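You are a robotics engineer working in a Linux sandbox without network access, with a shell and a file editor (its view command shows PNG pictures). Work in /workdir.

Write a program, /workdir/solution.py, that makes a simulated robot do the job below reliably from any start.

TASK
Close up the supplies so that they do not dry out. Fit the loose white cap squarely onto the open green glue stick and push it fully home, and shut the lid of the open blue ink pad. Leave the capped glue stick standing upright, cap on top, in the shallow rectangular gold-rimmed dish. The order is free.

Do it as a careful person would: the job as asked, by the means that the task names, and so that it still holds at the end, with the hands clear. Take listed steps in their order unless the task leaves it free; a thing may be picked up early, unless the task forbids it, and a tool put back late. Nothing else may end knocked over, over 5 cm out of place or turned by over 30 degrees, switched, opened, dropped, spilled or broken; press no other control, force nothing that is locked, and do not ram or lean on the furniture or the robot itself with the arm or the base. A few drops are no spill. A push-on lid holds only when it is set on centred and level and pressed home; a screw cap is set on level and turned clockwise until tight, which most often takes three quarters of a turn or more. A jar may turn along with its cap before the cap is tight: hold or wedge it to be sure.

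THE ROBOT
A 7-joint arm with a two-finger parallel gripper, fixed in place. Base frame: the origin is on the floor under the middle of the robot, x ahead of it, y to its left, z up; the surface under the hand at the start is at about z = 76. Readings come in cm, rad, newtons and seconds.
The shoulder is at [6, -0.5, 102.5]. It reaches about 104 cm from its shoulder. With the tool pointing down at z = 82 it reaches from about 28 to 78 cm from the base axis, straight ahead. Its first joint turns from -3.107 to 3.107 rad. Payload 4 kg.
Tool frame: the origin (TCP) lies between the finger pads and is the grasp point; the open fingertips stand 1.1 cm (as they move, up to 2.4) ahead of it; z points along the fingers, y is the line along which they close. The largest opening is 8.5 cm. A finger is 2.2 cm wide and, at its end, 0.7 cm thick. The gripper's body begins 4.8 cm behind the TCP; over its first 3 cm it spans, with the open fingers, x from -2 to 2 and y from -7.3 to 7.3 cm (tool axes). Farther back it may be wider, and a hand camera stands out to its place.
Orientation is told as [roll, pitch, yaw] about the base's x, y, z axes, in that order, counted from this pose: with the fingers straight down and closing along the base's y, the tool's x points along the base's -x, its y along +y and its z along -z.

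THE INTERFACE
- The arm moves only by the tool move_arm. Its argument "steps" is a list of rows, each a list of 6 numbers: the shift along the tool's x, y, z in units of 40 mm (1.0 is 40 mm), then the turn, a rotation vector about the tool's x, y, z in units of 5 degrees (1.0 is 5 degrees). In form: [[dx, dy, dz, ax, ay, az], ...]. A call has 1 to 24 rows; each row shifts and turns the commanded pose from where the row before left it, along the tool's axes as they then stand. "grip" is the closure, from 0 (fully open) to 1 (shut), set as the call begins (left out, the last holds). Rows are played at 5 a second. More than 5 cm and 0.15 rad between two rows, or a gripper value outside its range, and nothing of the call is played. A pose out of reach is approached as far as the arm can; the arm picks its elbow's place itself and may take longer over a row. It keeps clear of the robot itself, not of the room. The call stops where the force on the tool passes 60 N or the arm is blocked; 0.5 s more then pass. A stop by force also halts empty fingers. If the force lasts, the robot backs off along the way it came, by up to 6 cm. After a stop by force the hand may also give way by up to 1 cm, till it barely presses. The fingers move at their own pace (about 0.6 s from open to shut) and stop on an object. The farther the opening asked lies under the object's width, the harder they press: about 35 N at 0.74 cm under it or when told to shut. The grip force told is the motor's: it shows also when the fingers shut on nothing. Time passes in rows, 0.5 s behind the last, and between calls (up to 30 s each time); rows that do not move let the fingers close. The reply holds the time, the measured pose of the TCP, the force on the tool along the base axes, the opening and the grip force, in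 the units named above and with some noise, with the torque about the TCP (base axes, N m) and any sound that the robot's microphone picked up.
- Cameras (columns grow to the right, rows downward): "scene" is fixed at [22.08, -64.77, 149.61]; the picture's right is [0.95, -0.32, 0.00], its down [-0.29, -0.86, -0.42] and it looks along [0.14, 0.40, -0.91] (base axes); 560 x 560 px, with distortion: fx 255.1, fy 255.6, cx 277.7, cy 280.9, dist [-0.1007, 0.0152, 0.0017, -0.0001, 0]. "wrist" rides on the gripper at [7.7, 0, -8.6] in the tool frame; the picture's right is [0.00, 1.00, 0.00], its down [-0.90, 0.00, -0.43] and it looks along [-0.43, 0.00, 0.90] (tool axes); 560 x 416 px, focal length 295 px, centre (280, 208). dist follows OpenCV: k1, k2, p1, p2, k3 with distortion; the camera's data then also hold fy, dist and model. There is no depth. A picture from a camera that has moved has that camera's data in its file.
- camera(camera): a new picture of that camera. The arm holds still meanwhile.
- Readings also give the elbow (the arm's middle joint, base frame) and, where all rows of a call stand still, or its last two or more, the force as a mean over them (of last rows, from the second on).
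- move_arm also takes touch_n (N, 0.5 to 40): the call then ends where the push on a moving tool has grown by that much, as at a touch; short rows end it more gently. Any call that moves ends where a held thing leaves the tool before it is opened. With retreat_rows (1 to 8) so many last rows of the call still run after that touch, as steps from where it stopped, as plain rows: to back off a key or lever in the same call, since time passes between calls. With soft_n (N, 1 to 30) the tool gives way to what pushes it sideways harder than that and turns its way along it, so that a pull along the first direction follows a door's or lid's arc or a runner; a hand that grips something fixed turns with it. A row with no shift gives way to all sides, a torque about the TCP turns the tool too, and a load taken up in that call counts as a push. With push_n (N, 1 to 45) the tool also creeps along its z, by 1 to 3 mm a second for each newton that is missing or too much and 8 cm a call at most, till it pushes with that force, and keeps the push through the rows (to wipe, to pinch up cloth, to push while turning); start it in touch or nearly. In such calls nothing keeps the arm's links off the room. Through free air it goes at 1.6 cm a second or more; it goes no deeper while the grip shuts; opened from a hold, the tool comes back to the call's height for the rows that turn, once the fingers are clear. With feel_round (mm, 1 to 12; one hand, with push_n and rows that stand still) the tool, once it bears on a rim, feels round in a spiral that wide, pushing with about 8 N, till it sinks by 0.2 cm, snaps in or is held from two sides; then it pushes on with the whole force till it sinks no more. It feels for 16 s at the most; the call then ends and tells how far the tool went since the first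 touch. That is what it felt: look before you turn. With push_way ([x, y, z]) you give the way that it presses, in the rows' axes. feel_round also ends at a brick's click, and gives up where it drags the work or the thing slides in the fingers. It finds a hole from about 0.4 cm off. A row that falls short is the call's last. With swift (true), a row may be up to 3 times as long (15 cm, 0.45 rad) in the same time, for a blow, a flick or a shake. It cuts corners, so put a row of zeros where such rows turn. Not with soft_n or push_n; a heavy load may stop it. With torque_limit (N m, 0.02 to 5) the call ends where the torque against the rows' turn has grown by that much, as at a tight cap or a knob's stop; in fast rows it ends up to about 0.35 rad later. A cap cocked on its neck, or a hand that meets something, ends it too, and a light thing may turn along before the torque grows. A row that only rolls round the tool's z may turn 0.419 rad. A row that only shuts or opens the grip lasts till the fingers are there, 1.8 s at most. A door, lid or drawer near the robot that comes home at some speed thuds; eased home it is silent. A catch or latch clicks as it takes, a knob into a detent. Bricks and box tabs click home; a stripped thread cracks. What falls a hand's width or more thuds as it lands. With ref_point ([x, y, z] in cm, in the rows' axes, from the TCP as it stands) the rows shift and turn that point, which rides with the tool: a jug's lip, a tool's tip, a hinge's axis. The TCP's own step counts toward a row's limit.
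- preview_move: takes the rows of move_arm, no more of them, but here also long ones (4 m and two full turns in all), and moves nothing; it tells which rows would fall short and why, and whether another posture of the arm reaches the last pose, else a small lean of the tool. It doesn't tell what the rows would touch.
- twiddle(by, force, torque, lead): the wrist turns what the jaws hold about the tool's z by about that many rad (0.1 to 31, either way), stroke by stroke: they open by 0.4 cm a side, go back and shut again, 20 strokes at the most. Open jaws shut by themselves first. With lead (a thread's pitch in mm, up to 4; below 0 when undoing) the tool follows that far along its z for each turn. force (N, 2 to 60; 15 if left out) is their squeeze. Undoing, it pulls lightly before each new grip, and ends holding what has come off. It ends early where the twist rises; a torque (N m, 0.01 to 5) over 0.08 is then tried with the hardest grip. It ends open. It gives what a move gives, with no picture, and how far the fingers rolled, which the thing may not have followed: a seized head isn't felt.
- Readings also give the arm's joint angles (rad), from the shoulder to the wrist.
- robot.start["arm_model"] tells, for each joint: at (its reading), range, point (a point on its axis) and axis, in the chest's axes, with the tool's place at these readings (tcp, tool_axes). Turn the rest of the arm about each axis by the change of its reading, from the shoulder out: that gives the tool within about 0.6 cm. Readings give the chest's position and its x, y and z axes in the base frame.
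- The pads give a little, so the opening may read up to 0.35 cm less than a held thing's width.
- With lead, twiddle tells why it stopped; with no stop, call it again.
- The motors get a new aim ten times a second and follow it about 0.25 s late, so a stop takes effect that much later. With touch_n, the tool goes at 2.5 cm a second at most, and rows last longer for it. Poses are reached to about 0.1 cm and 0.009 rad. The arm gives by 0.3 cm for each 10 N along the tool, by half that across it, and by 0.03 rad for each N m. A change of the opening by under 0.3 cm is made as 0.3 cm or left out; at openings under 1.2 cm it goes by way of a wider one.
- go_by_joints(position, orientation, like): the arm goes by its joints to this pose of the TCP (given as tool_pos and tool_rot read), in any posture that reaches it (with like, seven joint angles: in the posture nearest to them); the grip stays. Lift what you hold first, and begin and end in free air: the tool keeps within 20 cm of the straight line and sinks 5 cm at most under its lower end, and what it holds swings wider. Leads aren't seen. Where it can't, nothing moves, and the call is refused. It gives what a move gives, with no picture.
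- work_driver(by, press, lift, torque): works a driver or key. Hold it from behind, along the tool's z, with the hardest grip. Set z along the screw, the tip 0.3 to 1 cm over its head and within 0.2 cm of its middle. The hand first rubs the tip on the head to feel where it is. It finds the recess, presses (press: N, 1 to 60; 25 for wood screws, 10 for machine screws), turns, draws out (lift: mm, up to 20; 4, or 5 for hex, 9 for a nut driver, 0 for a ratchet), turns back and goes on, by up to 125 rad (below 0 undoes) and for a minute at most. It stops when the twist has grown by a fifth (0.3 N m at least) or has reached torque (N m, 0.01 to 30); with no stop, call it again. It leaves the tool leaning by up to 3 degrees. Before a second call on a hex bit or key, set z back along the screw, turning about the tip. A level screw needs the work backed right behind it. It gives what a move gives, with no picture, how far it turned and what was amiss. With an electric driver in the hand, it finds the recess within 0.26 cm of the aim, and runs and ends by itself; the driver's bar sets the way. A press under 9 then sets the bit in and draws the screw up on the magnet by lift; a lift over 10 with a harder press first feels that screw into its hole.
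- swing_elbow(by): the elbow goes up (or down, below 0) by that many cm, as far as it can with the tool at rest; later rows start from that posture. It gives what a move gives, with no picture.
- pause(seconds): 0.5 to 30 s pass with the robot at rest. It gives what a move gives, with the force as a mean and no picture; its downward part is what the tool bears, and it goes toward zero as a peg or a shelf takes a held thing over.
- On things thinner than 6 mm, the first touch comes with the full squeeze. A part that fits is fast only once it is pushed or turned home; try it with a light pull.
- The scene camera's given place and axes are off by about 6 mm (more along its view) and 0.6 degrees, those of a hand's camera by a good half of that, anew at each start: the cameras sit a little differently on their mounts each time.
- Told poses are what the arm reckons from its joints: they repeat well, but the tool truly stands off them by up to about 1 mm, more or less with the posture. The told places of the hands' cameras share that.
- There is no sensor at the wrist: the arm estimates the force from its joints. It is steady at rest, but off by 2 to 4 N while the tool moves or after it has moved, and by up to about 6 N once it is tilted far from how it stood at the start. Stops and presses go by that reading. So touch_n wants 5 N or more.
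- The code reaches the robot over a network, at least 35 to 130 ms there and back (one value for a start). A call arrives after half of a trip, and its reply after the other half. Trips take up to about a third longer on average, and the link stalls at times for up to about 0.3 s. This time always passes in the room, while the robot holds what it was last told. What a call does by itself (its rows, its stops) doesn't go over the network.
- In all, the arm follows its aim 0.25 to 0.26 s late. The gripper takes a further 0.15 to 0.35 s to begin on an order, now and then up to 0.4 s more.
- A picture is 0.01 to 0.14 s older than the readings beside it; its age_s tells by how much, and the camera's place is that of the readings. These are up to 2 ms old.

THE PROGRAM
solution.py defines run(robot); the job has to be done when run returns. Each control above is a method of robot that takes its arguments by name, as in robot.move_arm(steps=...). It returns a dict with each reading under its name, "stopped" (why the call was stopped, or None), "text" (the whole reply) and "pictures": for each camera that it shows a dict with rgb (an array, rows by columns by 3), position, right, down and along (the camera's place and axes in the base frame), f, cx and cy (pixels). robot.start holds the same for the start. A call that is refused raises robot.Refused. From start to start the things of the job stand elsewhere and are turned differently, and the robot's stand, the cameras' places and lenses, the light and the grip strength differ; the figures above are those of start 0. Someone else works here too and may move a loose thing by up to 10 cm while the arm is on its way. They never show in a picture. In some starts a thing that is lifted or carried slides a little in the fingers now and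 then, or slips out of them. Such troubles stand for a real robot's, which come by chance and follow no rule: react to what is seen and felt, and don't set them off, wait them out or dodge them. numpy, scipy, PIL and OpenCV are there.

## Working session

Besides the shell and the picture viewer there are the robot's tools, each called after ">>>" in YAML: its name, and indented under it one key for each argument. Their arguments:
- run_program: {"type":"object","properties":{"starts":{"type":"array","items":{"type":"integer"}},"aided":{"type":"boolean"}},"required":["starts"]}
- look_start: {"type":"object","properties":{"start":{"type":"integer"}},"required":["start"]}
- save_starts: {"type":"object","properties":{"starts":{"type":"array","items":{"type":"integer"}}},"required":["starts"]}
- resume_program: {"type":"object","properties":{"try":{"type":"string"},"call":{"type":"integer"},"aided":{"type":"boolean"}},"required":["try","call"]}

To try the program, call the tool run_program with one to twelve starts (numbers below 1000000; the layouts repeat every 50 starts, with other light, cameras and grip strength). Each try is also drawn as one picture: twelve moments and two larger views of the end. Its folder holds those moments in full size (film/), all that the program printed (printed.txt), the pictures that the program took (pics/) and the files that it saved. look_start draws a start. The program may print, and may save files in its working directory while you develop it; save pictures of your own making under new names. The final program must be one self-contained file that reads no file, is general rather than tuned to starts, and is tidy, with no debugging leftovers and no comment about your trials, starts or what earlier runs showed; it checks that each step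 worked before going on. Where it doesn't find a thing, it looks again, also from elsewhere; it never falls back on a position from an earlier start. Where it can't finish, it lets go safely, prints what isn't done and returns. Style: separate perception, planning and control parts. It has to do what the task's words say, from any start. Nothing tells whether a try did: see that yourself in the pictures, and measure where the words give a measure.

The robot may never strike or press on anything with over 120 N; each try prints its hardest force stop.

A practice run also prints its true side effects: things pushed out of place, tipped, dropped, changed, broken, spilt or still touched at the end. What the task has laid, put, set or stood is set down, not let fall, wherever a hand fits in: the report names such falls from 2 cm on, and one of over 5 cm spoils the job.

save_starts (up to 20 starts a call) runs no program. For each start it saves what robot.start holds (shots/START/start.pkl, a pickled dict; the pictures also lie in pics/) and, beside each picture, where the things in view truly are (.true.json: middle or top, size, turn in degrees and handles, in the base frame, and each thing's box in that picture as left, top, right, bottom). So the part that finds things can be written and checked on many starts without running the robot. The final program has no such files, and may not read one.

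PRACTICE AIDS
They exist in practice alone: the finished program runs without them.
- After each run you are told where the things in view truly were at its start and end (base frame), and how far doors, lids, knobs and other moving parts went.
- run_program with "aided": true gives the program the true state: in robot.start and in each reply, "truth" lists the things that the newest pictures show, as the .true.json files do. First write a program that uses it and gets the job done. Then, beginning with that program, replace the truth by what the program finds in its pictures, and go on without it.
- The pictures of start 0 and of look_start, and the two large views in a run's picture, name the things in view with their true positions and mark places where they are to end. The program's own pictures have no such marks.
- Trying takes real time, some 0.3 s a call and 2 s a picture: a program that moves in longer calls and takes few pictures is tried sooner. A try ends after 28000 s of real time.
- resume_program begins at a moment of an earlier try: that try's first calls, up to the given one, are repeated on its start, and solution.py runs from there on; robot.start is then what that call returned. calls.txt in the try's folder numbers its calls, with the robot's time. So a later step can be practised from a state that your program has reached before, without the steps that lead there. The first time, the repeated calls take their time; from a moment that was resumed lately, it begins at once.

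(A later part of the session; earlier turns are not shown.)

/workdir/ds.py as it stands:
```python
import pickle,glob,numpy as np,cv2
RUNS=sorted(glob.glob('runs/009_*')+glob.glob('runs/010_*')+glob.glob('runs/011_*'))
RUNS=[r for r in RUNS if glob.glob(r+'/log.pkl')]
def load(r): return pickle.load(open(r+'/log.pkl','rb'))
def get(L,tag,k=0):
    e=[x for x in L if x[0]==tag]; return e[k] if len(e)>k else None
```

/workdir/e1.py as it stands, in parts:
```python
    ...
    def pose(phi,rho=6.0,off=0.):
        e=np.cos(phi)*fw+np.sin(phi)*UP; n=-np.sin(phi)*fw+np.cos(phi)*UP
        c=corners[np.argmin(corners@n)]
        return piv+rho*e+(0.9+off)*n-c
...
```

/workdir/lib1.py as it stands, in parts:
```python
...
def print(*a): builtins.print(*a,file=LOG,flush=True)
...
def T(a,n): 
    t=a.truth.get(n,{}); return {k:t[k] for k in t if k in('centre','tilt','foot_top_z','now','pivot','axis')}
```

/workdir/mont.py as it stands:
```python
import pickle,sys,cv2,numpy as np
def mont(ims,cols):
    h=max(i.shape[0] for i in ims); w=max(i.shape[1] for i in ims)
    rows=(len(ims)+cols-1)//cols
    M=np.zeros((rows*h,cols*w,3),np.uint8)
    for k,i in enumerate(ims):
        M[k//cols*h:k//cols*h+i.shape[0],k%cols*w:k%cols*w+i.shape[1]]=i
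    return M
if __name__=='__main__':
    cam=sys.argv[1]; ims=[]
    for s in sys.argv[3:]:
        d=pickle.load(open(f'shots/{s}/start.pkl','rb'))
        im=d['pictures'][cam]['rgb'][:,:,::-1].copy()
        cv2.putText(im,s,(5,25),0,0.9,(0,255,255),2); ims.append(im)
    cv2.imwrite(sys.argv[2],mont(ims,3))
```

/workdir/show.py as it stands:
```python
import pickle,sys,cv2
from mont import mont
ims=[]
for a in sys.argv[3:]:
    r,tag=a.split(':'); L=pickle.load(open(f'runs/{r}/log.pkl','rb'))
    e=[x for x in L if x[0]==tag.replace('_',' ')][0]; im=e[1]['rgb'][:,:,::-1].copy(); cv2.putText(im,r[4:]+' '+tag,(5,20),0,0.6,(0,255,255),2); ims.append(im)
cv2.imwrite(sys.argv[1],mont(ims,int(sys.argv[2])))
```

View /workdir/v/a.png

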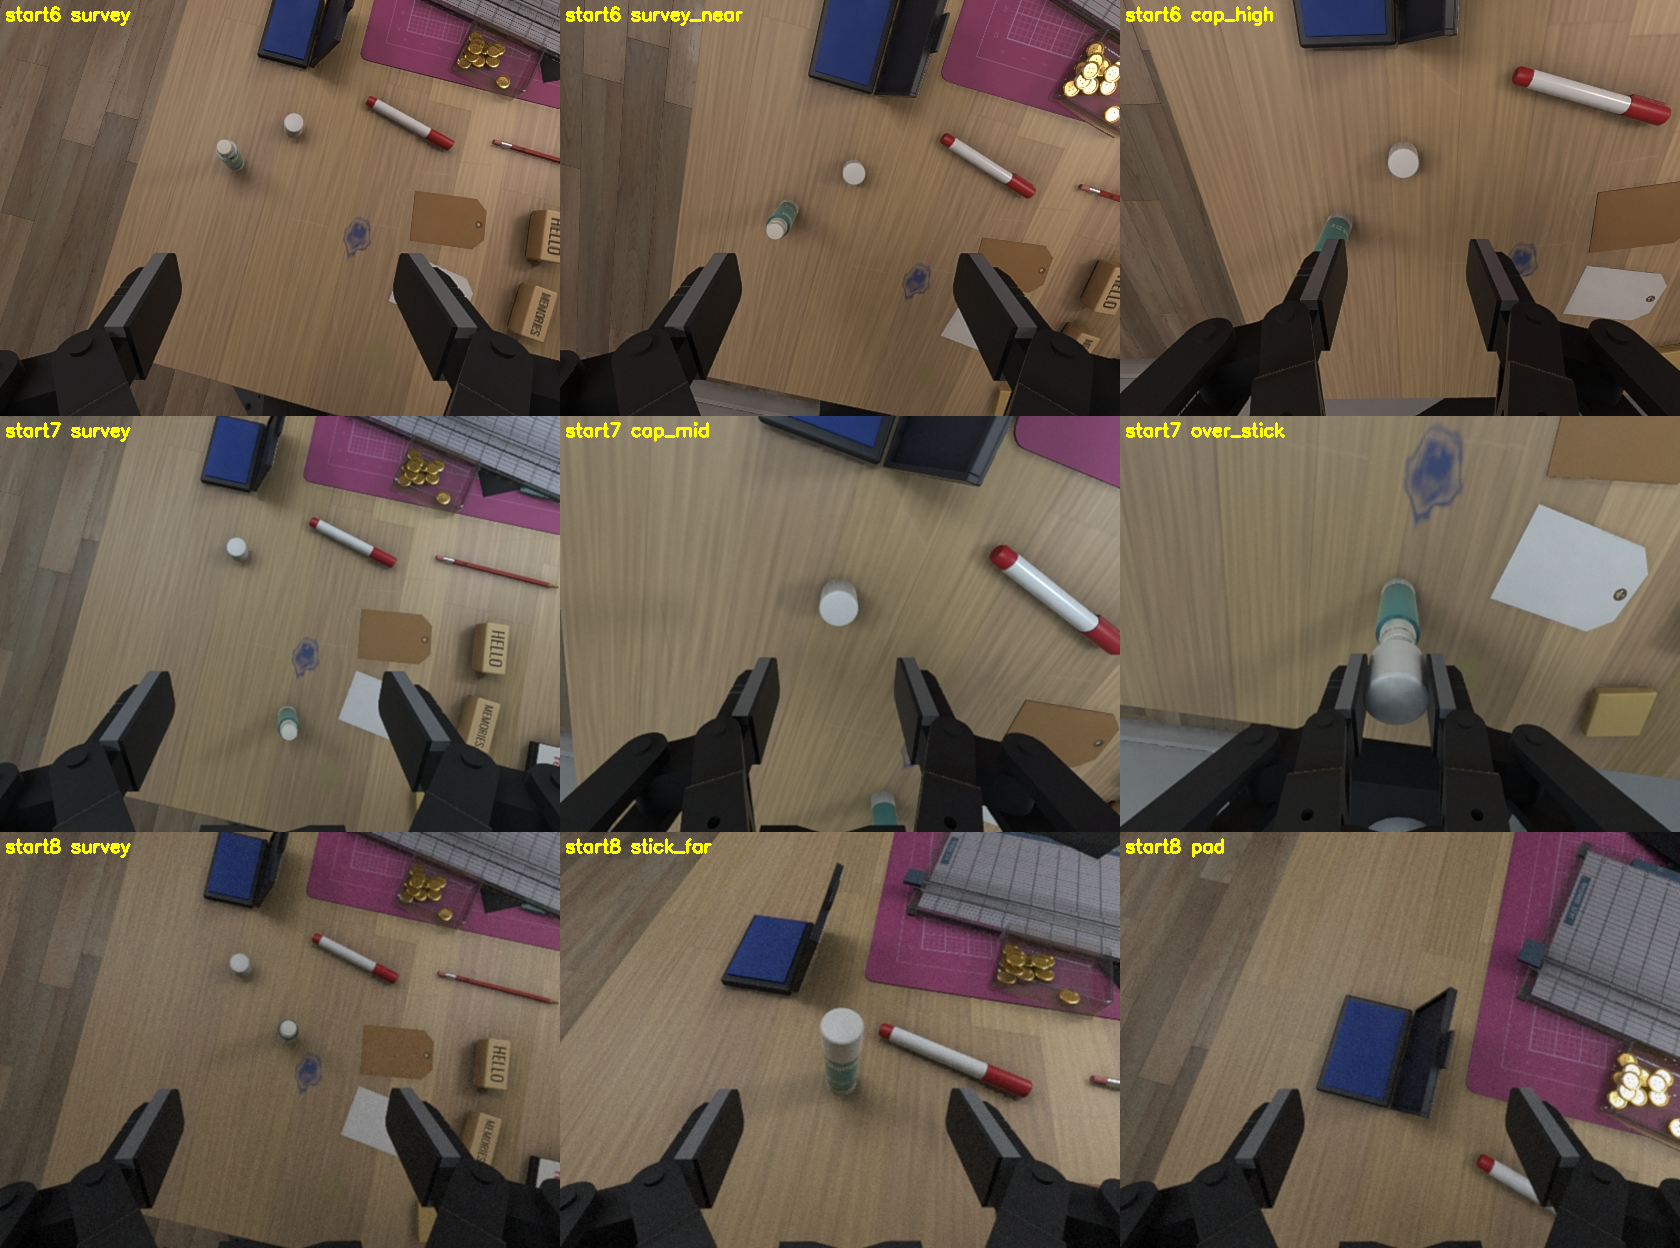

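View /workdir/v/b.png

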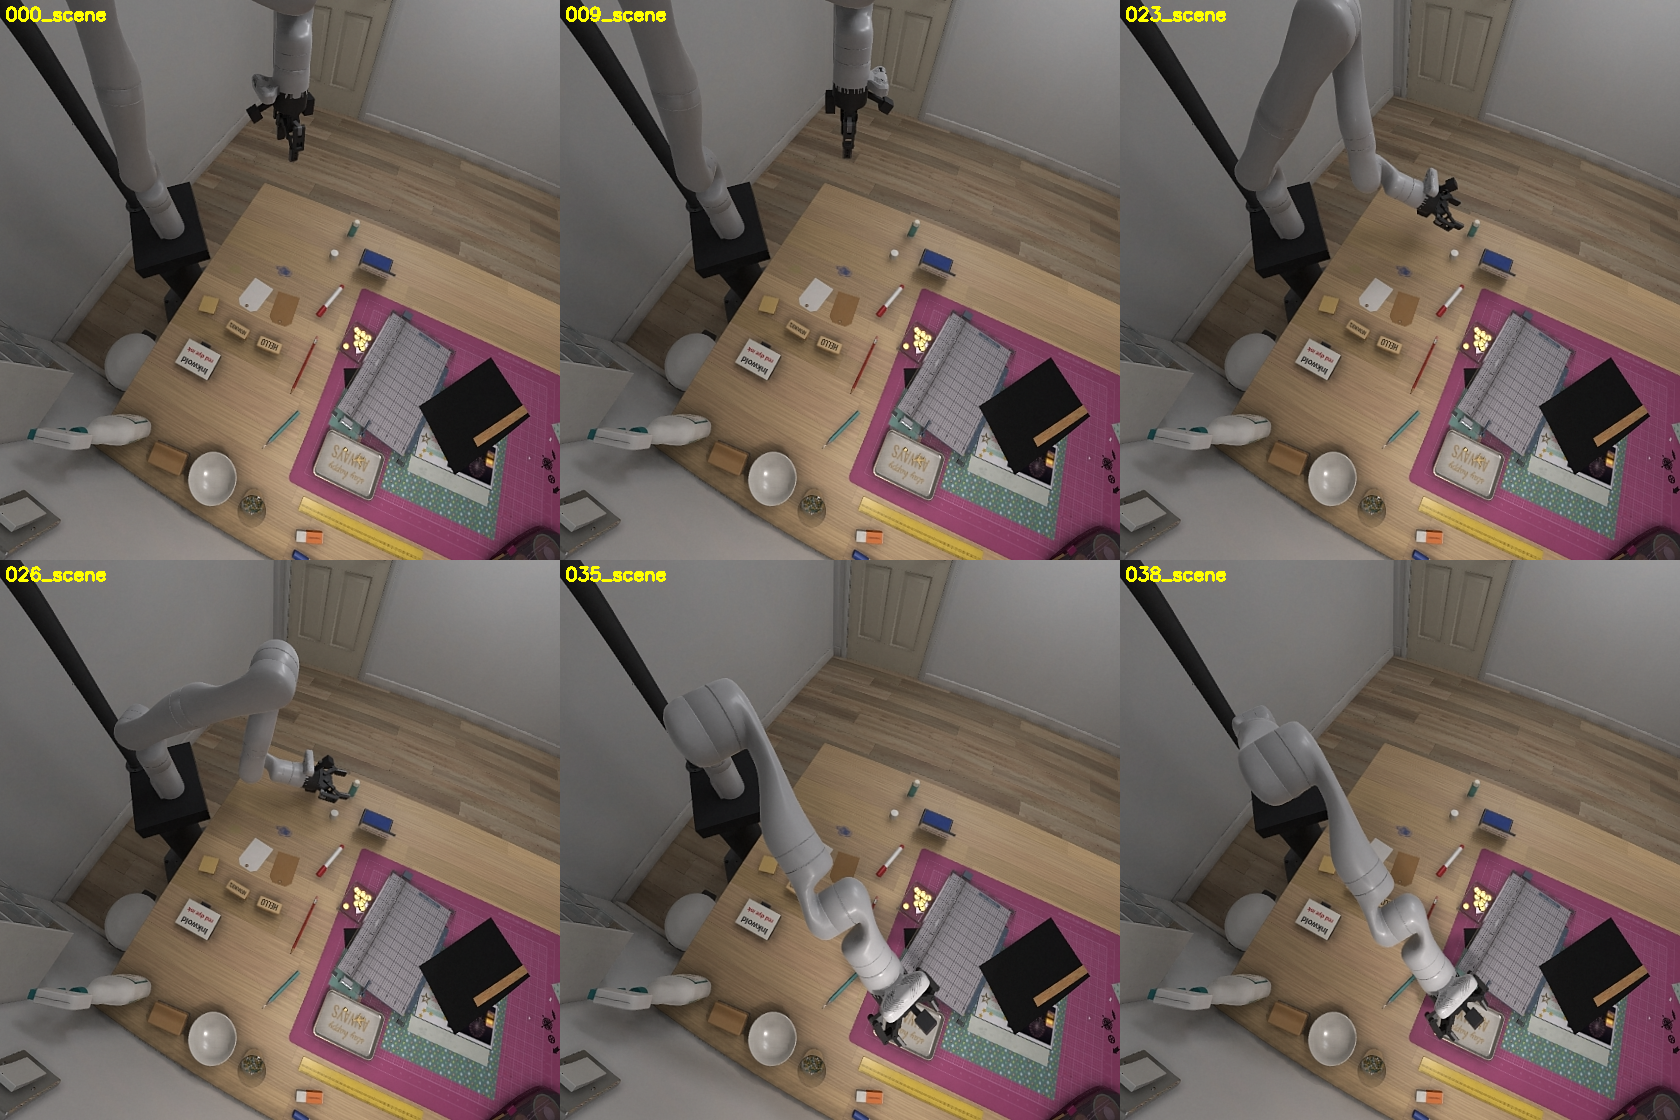

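```bash
cd /workdir; python - <<'E'
from ds import *
from mont import mont
print(RUNS)
ims=[]
for r in ('runs/010_start1','runs/011_start8','runs/011_start15'):
    L=load(r)
    for tag in ('cap up','rim','snapped','stick held','above dish'):
        e=get(L,tag); im=e[1]['rgb'][130:370,170:390,::-1]
        ims.append(cv2.resize(cv2.convertScaleAbs(im,alpha=1.3),None,fx=1.5,fy=1.5,interpolation=cv2.INTER_CUBIC))
cv2.imwrite('v/a.png',mont(ims,5))
L=load('runs/011_start7'); im=get(L,'survey')[1]['rgb'][230:416,:,::-1]
cv2.imwrite('v/b.png',cv2.resize((255*(im/255.)**0.6).astype(np.uint8),None,fx=3,fy=3,interpolation=cv2.INTER_CUBIC))
E
```

```text
['runs/009_start1', 'runs/009_start2', 'runs/009_start3', 'runs/009_start4', 'runs/010_start1', 'runs/010_start11', 'runs/010_start2', 'runs/010_start29', 'runs/010_start4', 'runs/010_start5', 'runs/011_start15', 'runs/011_start21', 'runs/011_start25', 'runs/011_start40', 'runs/011_start41', 'runs/011_start6', 'runs/011_start7', 'runs/011_start79', 'runs/011_start8', 'runs/011_start9']
```

View /workdir/v/a.png

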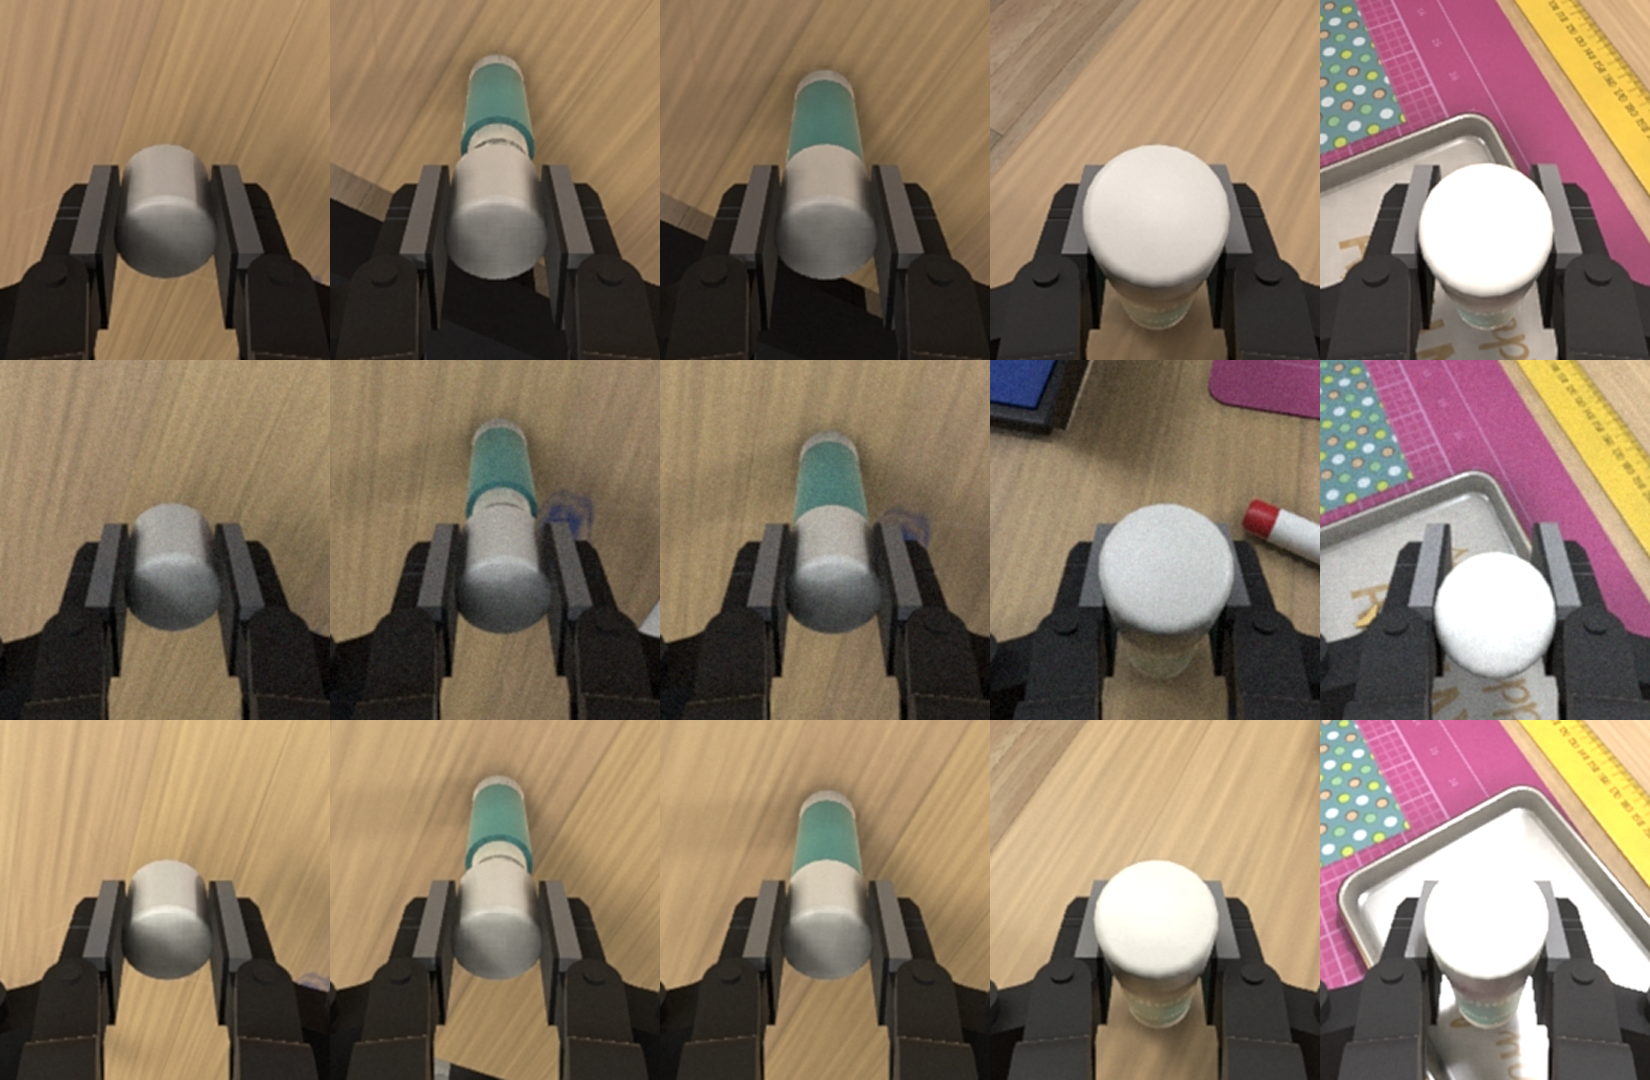

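View /workdir/v/b.png

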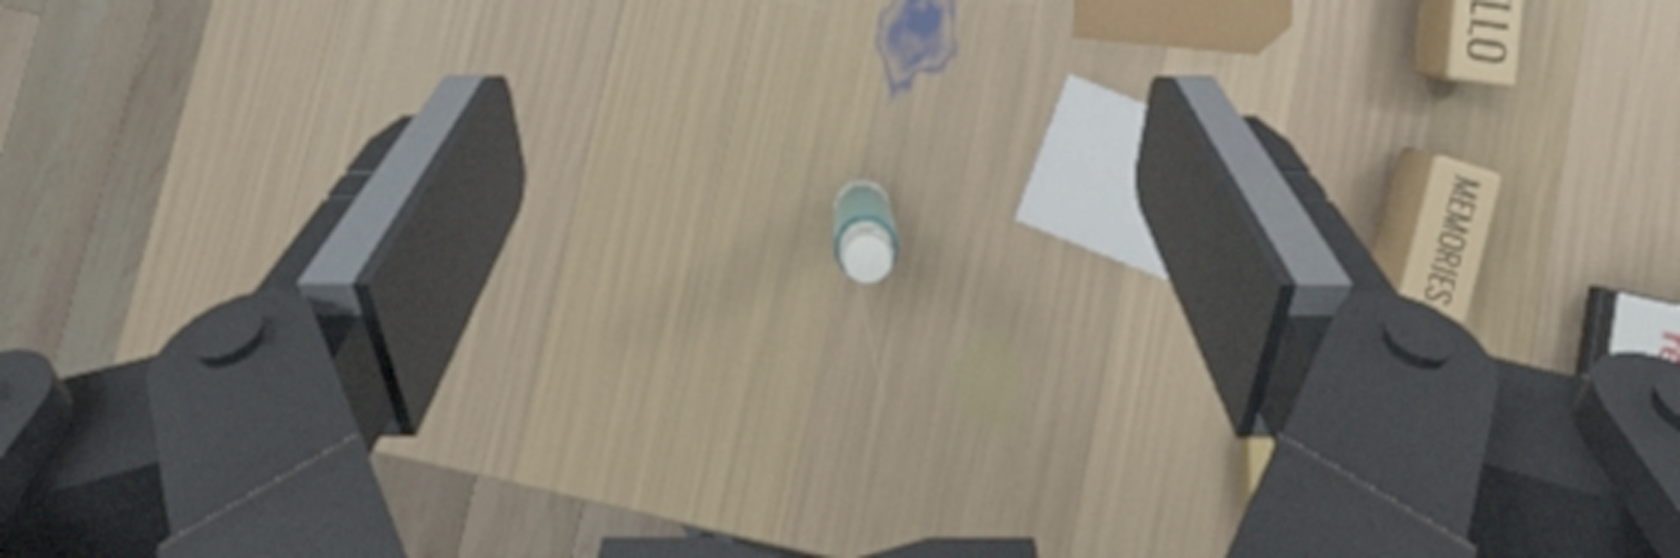

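```bash
cd /workdir; python - <<'E'
from ds import *
from scipy.spatial.transform import Rotation as Rot
R0=np.diag([-1.,1.,-1.])
for s in range(0,50,3):
    d=pickle.load(open(f'shots/{s}/start.pkl','rb')); w=d['pictures']['wrist']
    R=Rot.from_euler('xyz',d['tool_rot']).as_matrix()@R0
    print(s,w['f'],w['cx'],w['cy'],w.get('dist'),np.round(R.T@(w['position']-d['tool_pos']),2),np.round(R.T@w['along'],3),np.round(R.T@w['right'],3))
E
```

```text
0 295.3 280.0 208.0 None [ 7.75 -0.01 -8.58] [-0.43   0.     0.903] [ 0.  1. -0.]
3 295.3 280.0 208.0 None [ 7.72  0.09 -8.58] [-0.429 -0.002  0.903] [-0.001  1.     0.002]
6 295.3 280.0 208.0 None [ 7.73  0.1  -8.57] [-0.431 -0.     0.902] [-0.002  1.    -0.   ]
9 295.3 280.0 208.0 None [ 7.63 -0.01 -8.59] [-0.431 -0.     0.902] [-0.  1.  0.]
12 295.3 280.0 208.0 None [ 7.73 -0.07 -8.58] [-0.431 -0.001  0.902] [0.    1.    0.001]
15 295.3 280.0 208.0 None [ 7.73  0.07 -8.59] [-0.429  0.001  0.903] [ 0.001  1.    -0.   ]
18 295.3 280.0 208.0 None [ 7.72 -0.06 -8.58] [-0.429  0.001  0.903] [ 0.001  1.    -0.   ]
21 295.3 280.0 208.0 None [ 7.63 -0.09 -8.61] [-0.43   0.001  0.903] [-0.002  1.    -0.002]
24 295.3 280.0 208.0 None [ 7.64 -0.05 -8.58] [-0.43  -0.     0.903] [-0.  1.  0.]
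27 295.3 280.0 208.0 None [ 7.62  0.03 -8.6 ] [-0.431  0.     0.902] [ 0.001  1.    -0.   ]
30 295.3 280.0 208.0 None [ 7.73  0.07 -8.58] [-0.43  -0.001  0.903] [0.001 1.    0.001]
33 295.3 280.0 208.0 None [ 7.72 -0.07 -8.58] [-0.43   0.     0.903] [0. 1. 0.]
36 295.3 280.0 208.0 None [ 7.75 -0.01 -8.58] [-0.43   0.     0.903] [-0.001  1.    -0.001]
39 295.3 280.0 208.0 None [ 7.58 -0.02 -8.6 ] [-0.43  -0.002  0.903] [-0.001  1.     0.001]
42 295.3 280.0 208.0 None [ 7.64  0.   -8.58] [-0.431 -0.001  0.902] [-0.001  1.     0.001]
45 295.3 280.0 208.0 None [ 7.64  0.07 -8.59] [-0.432 -0.001  0.902] [-0.001  1.     0.001]
48 295.3 280.0 208.0 None [ 7.63  0.08 -8.6 ] [-0.43  -0.002  0.903] [-0.001  1.     0.001]
```

```bash
cd /workdir; cat > col.py <<'E'
from ds import *
def wood(rgb):
    p=cv2.GaussianBlur(rgb.astype(np.float32),(0,0),2)[::4,::4].reshape(-1,3)+4
    a=np.log(p[:,0]/p[:,1]); b=np.log(p[:,2]/p[:,1])
    q=p[(a>0)&(a<0.5)&(b<-0.12)&(b>-0.7)&(p[:,1]>40)]
    q=q[q[:,1]>=np.median(q[:,1])*0.9]
    return np.median(q,0)
def proj(w,P):
    d=(np.array(P)-w['position'])@np.column_stack([w['right'],w['down'],w['along']]); return d[:2]/d[2]*w['f']+[w['cx'],w['cy']]
if __name__=='__main__':
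  for r in RUNS[4:]:
    L=load(r); e=get(L,'survey'); W=wood(e[1]['rgb'])
    out=[r[9:].ljust(8),W.round()]
    def f(tag,P,s=2):
        e=get(L,tag)
        if e is None: return
        u,v=proj(e[1],P(e[3])).round().astype(int); c=np.median(e[1]['rgb'][v-s:v+s+1,u-s:u+s+1].reshape(-1,3),0)+4.
        c=c/W; out.append('%5.2f %5.2f %5.2f|'%(np.log(c[0]/c[1]),np.log(c[2]/c[1]),np.log(c.mean())))
    f('cap mid',lambda t:np.add(t['glue stick cap']['centre'],[0,0,1.35]))
    f('stick far',lambda t:np.add(t['glue stick']['centre'],[0,0,-1]))
    f('pad',lambda t:np.add(t['blue ink pad']['centre'],[0,0,0.5]))
    f('pad',lambda t:np.add(t['blue ink pad lid']['centre'],[0,0,0]))
    f('dish look',lambda t:np.add(t['gold-rimmed dish']['centre'],[0,0,-.5]),12)
    print(*out, wood(get(L,'cap high')[1]['rgb']).round())
E
python col.py; python show.py v/a.png 3 011_start6:survey_dish 011_start8:survey_dish 011_start15:survey_dish 011_start21:dish_look 011_start25:dish_look 011_start40:dish_look 011_start41:dish_close 011_start9:dish_close 011_start79:done
```

```text
start1   [139. 114.  88.] -0.16  0.21  0.36| -0.16  0.06 -0.40| -0.42  0.85 -0.37| -0.17  0.39 -1.11| [144. 117.  89.]
start11  [131. 112.  91.] -0.15  0.20  0.40| -0.31  0.05 -0.59| -0.45  0.87 -0.44| -0.15  0.41 -1.14| [135. 114.  90.]
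start2   [125. 104.  82.] -0.15  0.21  0.43| -0.28  0.03 -0.63| -0.43  0.84 -0.29| -0.15  0.40 -1.01| [132. 109.  85.]
start29  [137. 113.  89.] -0.14  0.21  0.46| [158. 130.  99.]
start4   [149. 125.  96.] -0.16  0.21  0.39| -0.33  0.05 -0.66| -0.43  0.85 -0.55| -0.15  0.38 -1.29| [150. 124.  93.]
start5   [139. 119.  98.] -0.15  0.20  0.28| -0.43  0.08 -0.61| -0.44  0.86 -0.46| -0.19  0.39 -1.18| [136. 115.  92.]
start15  [162. 138. 106.] -0.15  0.21  0.37| -0.17  0.06 -0.38| -0.42  0.84 -0.46| -0.13  0.39 -1.18| -0.13  0.23  0.53| [155. 131.  98.]
start21  [118. 101.  79.] -0.16  0.22  0.41| -0.28  0.03 -0.78| -0.44  0.88 -0.50| -0.16  0.44 -1.31| -0.13  0.18  0.33| [113.  96.  74.]
start25  [132. 108.  84.] -0.16  0.20  0.27| -0.33  0.02 -0.71| -0.46  0.85 -0.51| -0.16  0.39 -1.28| -0.11  0.16  0.28| [126. 102.  77.]
start40  [150. 120.  92.] -0.15  0.21  0.42| -0.28  0.02 -0.74| -0.44  0.87 -0.47| -0.13  0.39 -1.18| -0.13  0.18  0.35| [156. 125.  92.]
start41  [143. 121.  93.] -0.16  0.21  0.47| -0.38  0.13 -0.50| -0.42  0.85 -0.35| -0.12  0.36 -0.98| -0.13  0.20  0.40| [149. 124.  92.]
start6   [135. 110.  86.] -0.16  0.21  0.48| -0.31  0.05 -0.50| -0.45  0.85 -0.41| -0.17  0.40 -1.19| -0.13  0.15  0.37| [136. 111.  85.]
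start7   [135. 122. 101.] -0.15  0.21  0.39| -0.19  0.06 -0.33| -0.46  0.86 -0.45| -0.18  0.39 -1.15| -0.13  0.19  0.42| [134. 121.  99.]
start79  [123. 105.  81.] -0.16  0.21  0.48| -0.05  0.12 -0.06| -0.46  0.85 -0.31| -0.16  0.36 -1.01| -0.15  0.22  0.58| [136. 115.  87.]
start8   [117. 102.  83.] -0.16  0.19  0.46| -0.18  0.01 -0.32| -0.45  0.86 -0.39| -0.14  0.41 -1.07| -0.13  0.17  0.40| [117. 102.  80.]
start9   [160. 129.  96.] -0.15  0.21  0.46| -0.30  0.06 -0.72| -0.41  0.85 -0.41| -0.14  0.37 -1.15| -0.13  0.20  0.37| [162. 129.  94.]
```

View /workdir/v/a.png

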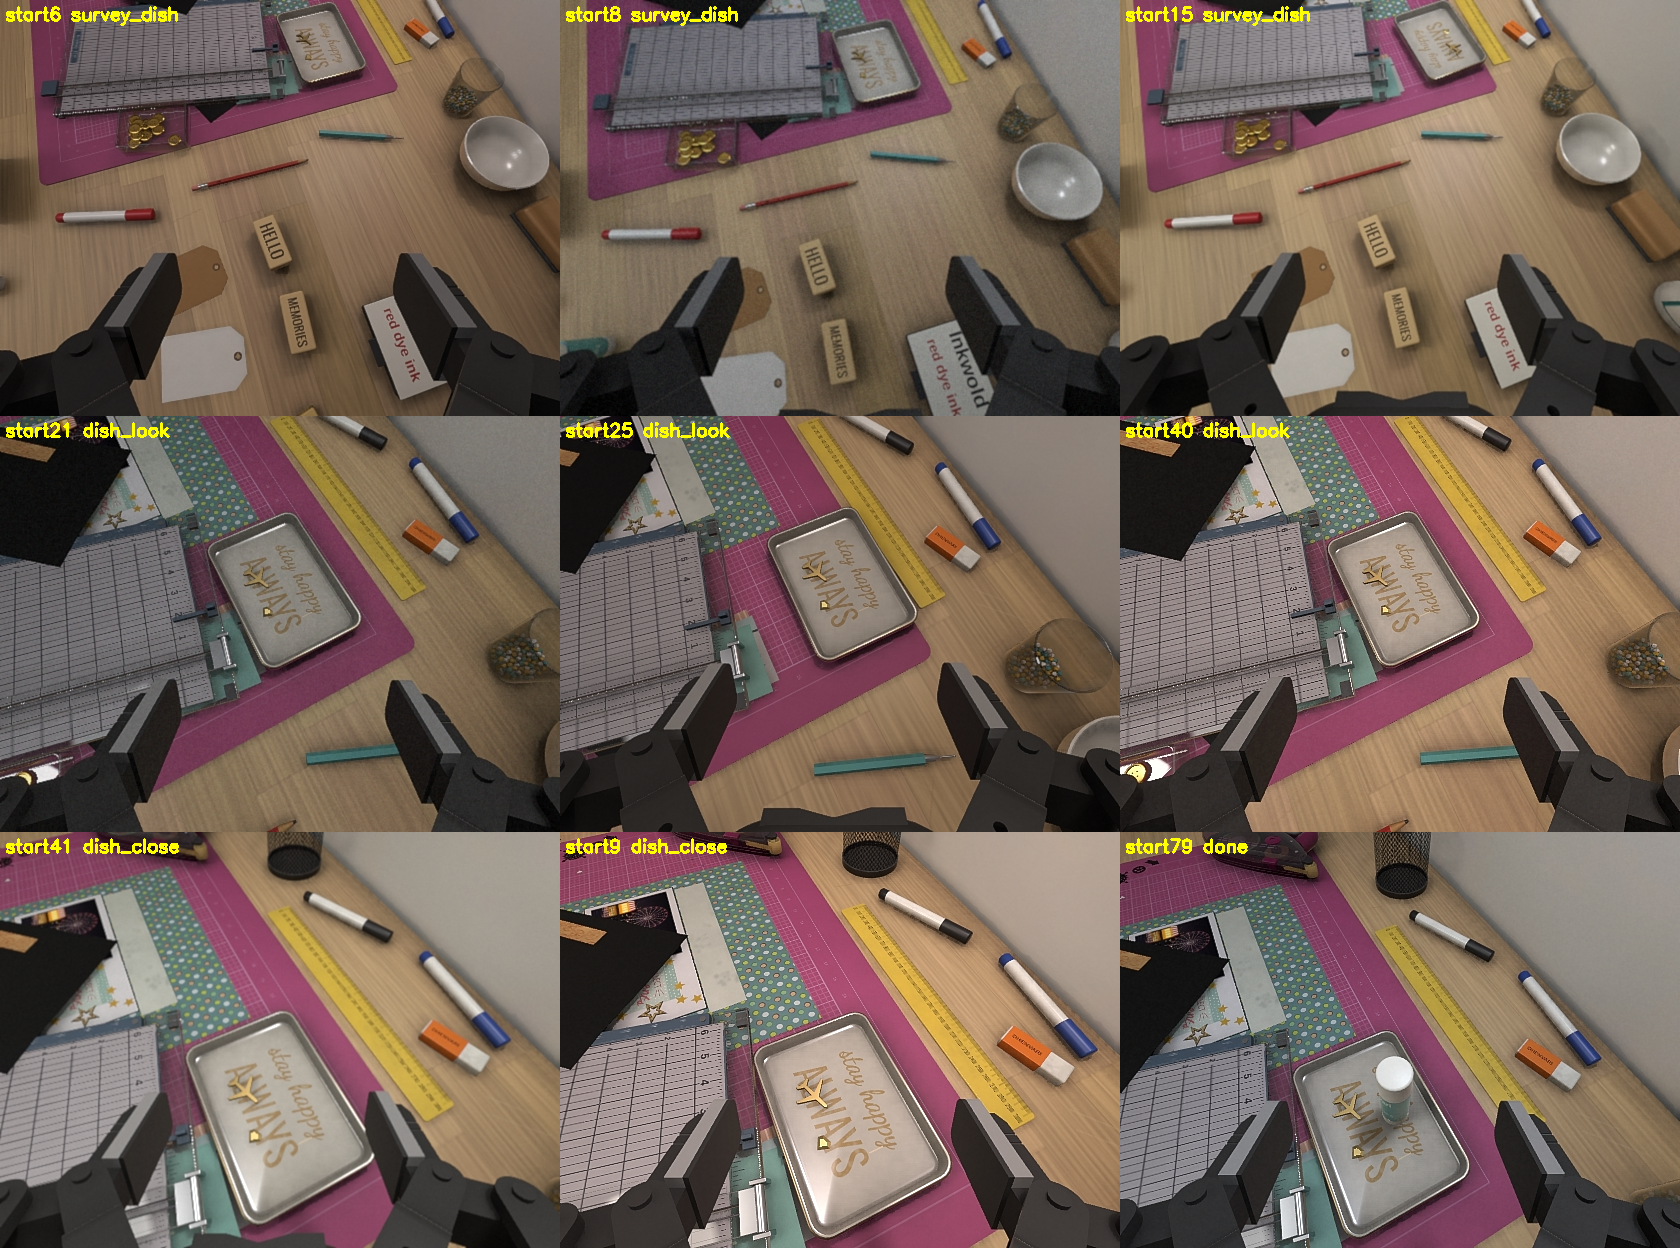

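```bash
cd /workdir; cat > p0.py <<'E'
import collections
import cv2
import numpy as np
from scipy.optimize import least_squares
from scipy.spatial.transform import Rotation

UP = np.array([0.0, 0.0, 1.0])
TABLE_Z = 76.0
Pose = collections.namedtuple("Pose", "point axes")
Part = collections.namedtuple("Part", "points colour")

def turn(vector):
    return Rotation.from_rotvec(vector).as_matrix()

def compose(outer, inner):
    return Pose(outer.point + outer.axes @ inner.point, outer.axes @ inner.axes)

def inverse(pose):
    return Pose(-pose.axes.T @ pose.point, pose.axes.T)

def ramp(value, low, high):
    return np.clip((value - low) / (high - low), 0.0, 1.0)
E
cat > fing.py <<'E'
from p0 import *
from ds import *
from scipy.ndimage import map_coordinates
R0=np.diag([-1.,1.,-1.])
def tool_of(d): return Pose(np.array(d['tool_pos'],float),Rotation.from_euler('xyz',d['tool_rot']).as_matrix()@R0)
def cam_of(w): return Pose(np.array(w['position'],float),np.column_stack([w['right'],w['down'],w['along']]))
def proj(cam,P,f=295.3):
    d=(P-cam.point)@cam.axes; return d[...,:2]/d[...,2:]*f+[280,208]
if __name__=='__main__':
    from mont import mont
    ims=[]
    for r in ('runs/011_start7','runs/010_start1','runs/011_start15'):
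        e=get(load(r),'survey'); cam=compose(inverse(tool_of(e[2])),cam_of(e[1]))
        im=cv2.resize((255*(e[1]['rgb'][230:416,:,::-1]/255.)**0.6).astype(np.uint8),None,fx=3,fy=3,interpolation=cv2.INTER_CUBIC)
        for s in (-1,1):
            for x in (-1.1,1.1):
                for y in (4.26,4.96):
                    for z in (1.1,-2.65):
                        u,v=proj(cam,np.array([x,s*y,z])); cv2.circle(im,(int(u*3),int((v-230)*3)),3,(0,0,255),-1)
        ims.append(im[:440])
    cv2.imwrite('v/a.png',mont(ims,1))
E
python fing.py
```

```text
(no output)
```

View /workdir/v/a.png

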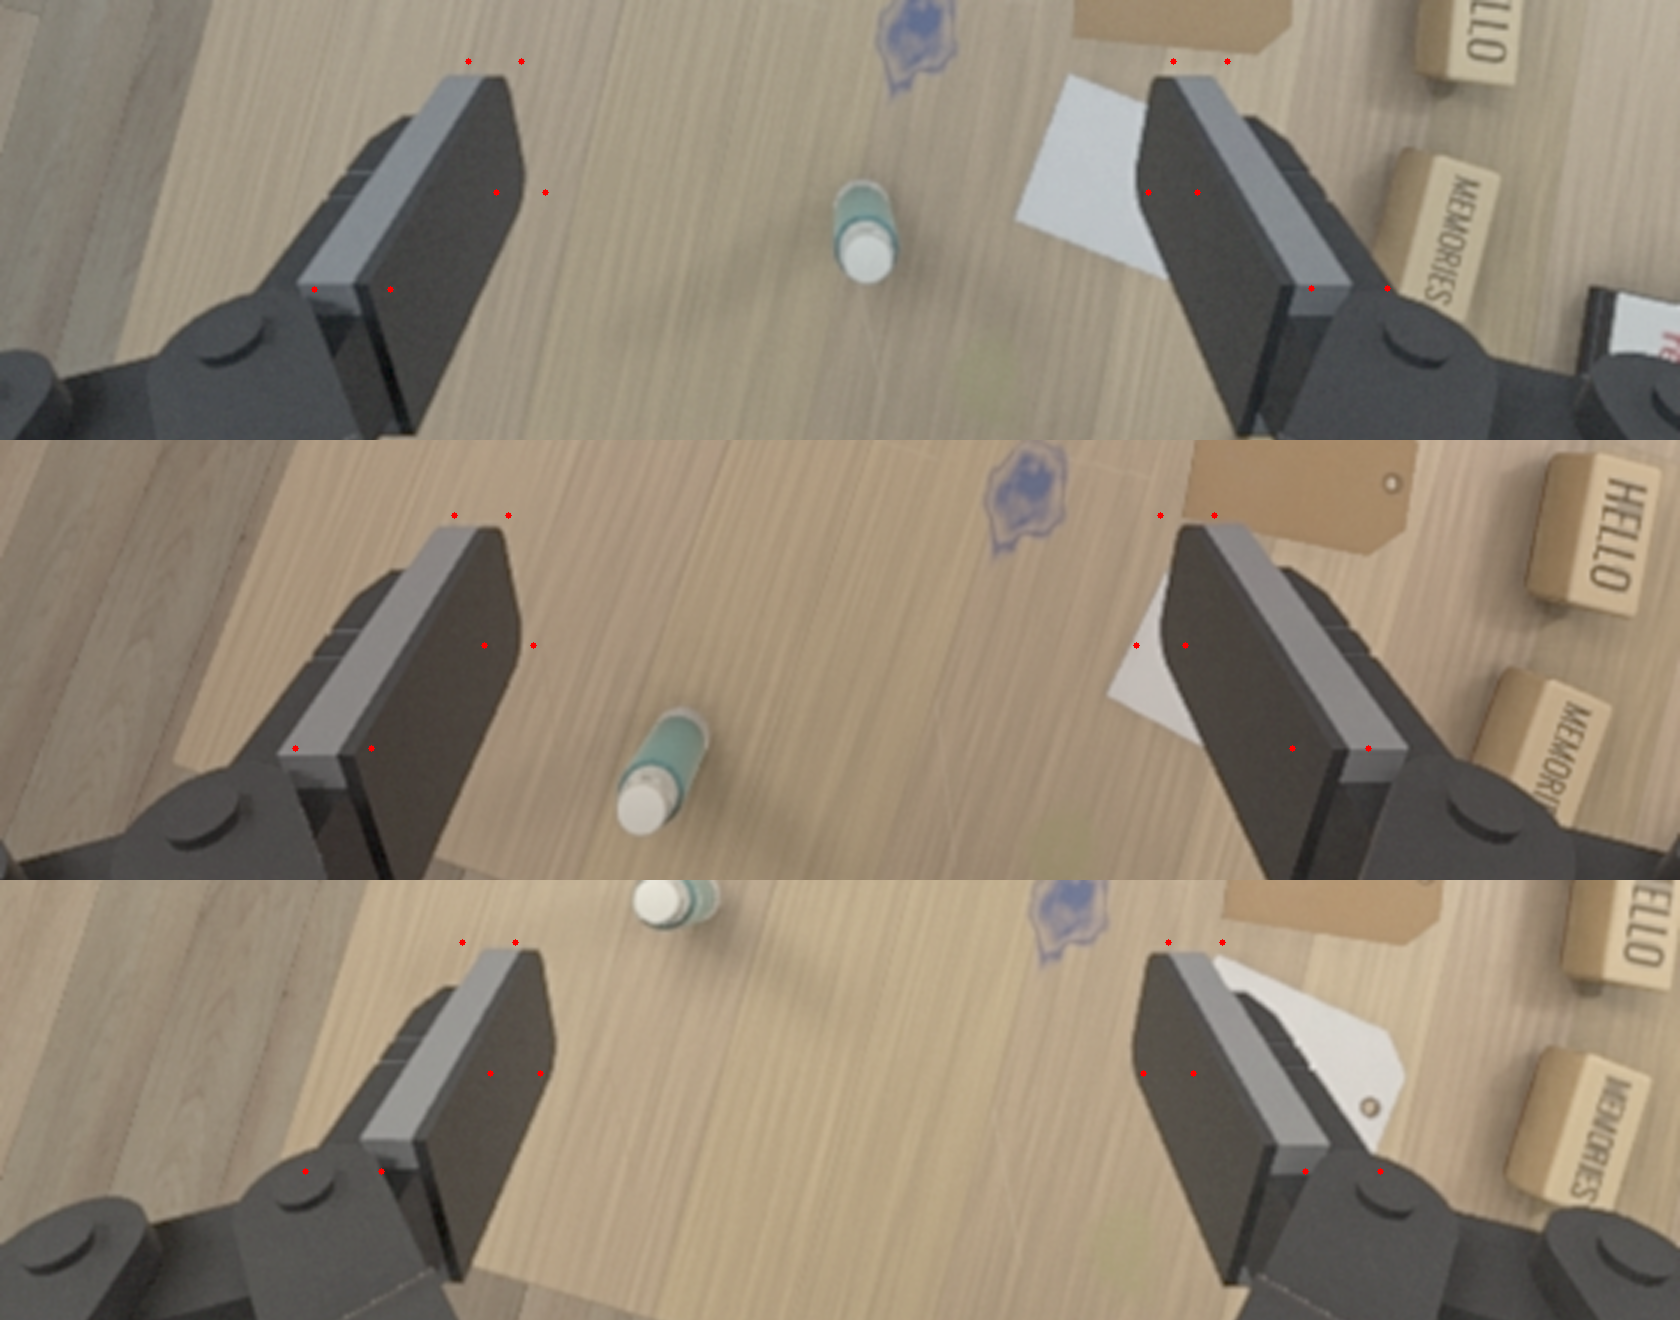

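```bash
cd /workdir; cat > ba.py <<'E'
from fing import *
import sys
sift=cv2.SIFT_create(contrastThreshold=0.015); bf=cv2.BFMatcher()
def feats(w):
    g=cv2.cvtColor(w['rgb'],cv2.COLOR_RGB2GRAY); m=np.zeros_like(g); m[:235]=255
    k,d=sift.detectAndCompute(g,m); return np.array([p.pt for p in k]).reshape(-1,2)+0.5-0.25,d
def corr(cam,x): return compose(cam,Pose(x[:3],turn(np.radians(x[3:6]))))
def rays(cam,uv,f): 
    r=np.column_stack([(uv-[280,208])/f,np.ones(len(uv))])@cam.axes.T; return r/np.linalg.norm(r,axis=1,keepdims=True)
def solve(r,freef=False):
    L=[e for e in load(r) if e[0] in('start','survey','survey dish','dish look','dish close','survey near','cap high','cap mid','stick far','carry','done','pad','end','released','pad above','stick up','staging')]
    F=[feats(e[1]) for e in L]; C=[cam_of(e[1]) for e in L]; M=[]
    for i in range(len(L)):
        for j in range(i):
            if len(F[i][0])<5 or len(F[j][0])<5 or np.linalg.norm(C[i].point-C[j].point)<4: continue
            m=[a for a,b in bf.knnMatch(F[i][1],F[j][1],k=2) if a.distance<0.7*b.distance]
            if len(m)<4: continue
            a=F[i][0][[x.queryIdx for x in m]]; b=F[j][0][[x.trainIdx for x in m]]
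            ra,rb=rays(C[i],a,295.3),rays(C[j],b,295.3)
            pa=C[i].point+ra*((76.5-C[i].point[2])/ra[:,2:]); pb=C[j].point+rb*((76.5-C[j].point[2])/rb[:,2:])
            k=np.linalg.norm(pa-pb,axis=1)<4
            if k.sum()>=4: M.append((i,j,a[k][:60],b[k][:60]))
    def res(x):
        out=[]; f=295.3*(1+x[6]/100)
        for i,j,a,b in M:
            ci,cj=corr(C[i],x),corr(C[j],x); ra,rb=rays(ci,a,f),rays(cj,b,f)
            n=np.cross(ra,rb); nn=np.linalg.norm(n,axis=1); d=cj.point-ci.point
            ta=np.einsum('ij,ij->i',np.cross(d,rb),n)/nn**2; tb=np.einsum('ij,ij->i',np.cross(d,ra),n)/nn**2
            out.append((n@d)/nn/np.hypot(ta,tb)*295)
            z=(ci.point+ra*ta[:,None])[:,2]; out.append(0.5*np.tanh((z-76.1)/0.3))
        return np.concatenate(out+[[x[6]*(0.01 if freef else 1e3)]])
    x=np.zeros(7)
    for sc in (2,0.5): s=least_squares(res,x,loss='cauchy',f_scale=sc); x=s.x
    return x,sum(len(m[2]) for m in M),np.median(abs(s.fun))
if __name__=='__main__':
    out={}
    for r in RUNS[10:]:
        x,n,e=solve(r); y,_,_=solve(r,True); out[r]=x
        print(r[9:].ljust(8),x[:6].round(2),n,round(e,2),y.round(2),flush=True)
    pickle.dump(out,open('mounts.pkl','wb'))
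E
python ba.py
```

```text
start15  [-0.03  0.05 -0.58 -0.26 -0.17 -0.2 ] 1548 0.37 [-0.03  0.08 -0.64 -0.21 -0.16 -0.2   0.23]
start21  [-0.14 -0.21  0.1   0.02  0.1  -0.32] 1103 0.4 [-0.14 -0.19  0.04  0.06  0.11 -0.32  0.22]
start25  [ 0.21  0.42  0.02 -0.25 -0.07  0.19] 1406 0.41 [ 0.24  0.53 -0.31 -0.   -0.04  0.21  1.21]
start40  [ 0.09 -0.09  0.27  0.04 -0.15 -0.08] 1335 0.38 [ 0.09 -0.08  0.2   0.08 -0.15 -0.08  0.22]
start41  [ 0.52 -0.12 -0.58  0.18  0.15  0.26] 1663 0.37 [ 0.51 -0.1  -0.7   0.25  0.14  0.26  0.4 ]
start6   [-0.35  0.23  0.47 -0.37 -0.2  -0.12] 1436 0.43 [-0.33  0.39  0.08 -0.08 -0.2  -0.08  1.42]
start7   [ 0.17  0.22  0.06  0.02 -0.08 -0.09] 1899 0.37 [ 0.18  0.25 -0.06  0.09 -0.09 -0.08  0.39]
start79  [ 0.22 -0.35 -0.17  0.24  0.38 -0.06] 1380 0.42 [ 0.22 -0.36 -0.16  0.23  0.38 -0.06 -0.04]
start8   [-0.11  0.06  0.01 -0.3   0.01  0.22] 1567 0.41 [-0.1   0.09 -0.06 -0.25  0.01  0.22  0.26]
start9   [-0.16 -0.3   0.35  0.01 -0.31  0.16] 1301 0.39 [-0.17 -0.31  0.37 -0.02 -0.3   0.16 -0.1 ]
```

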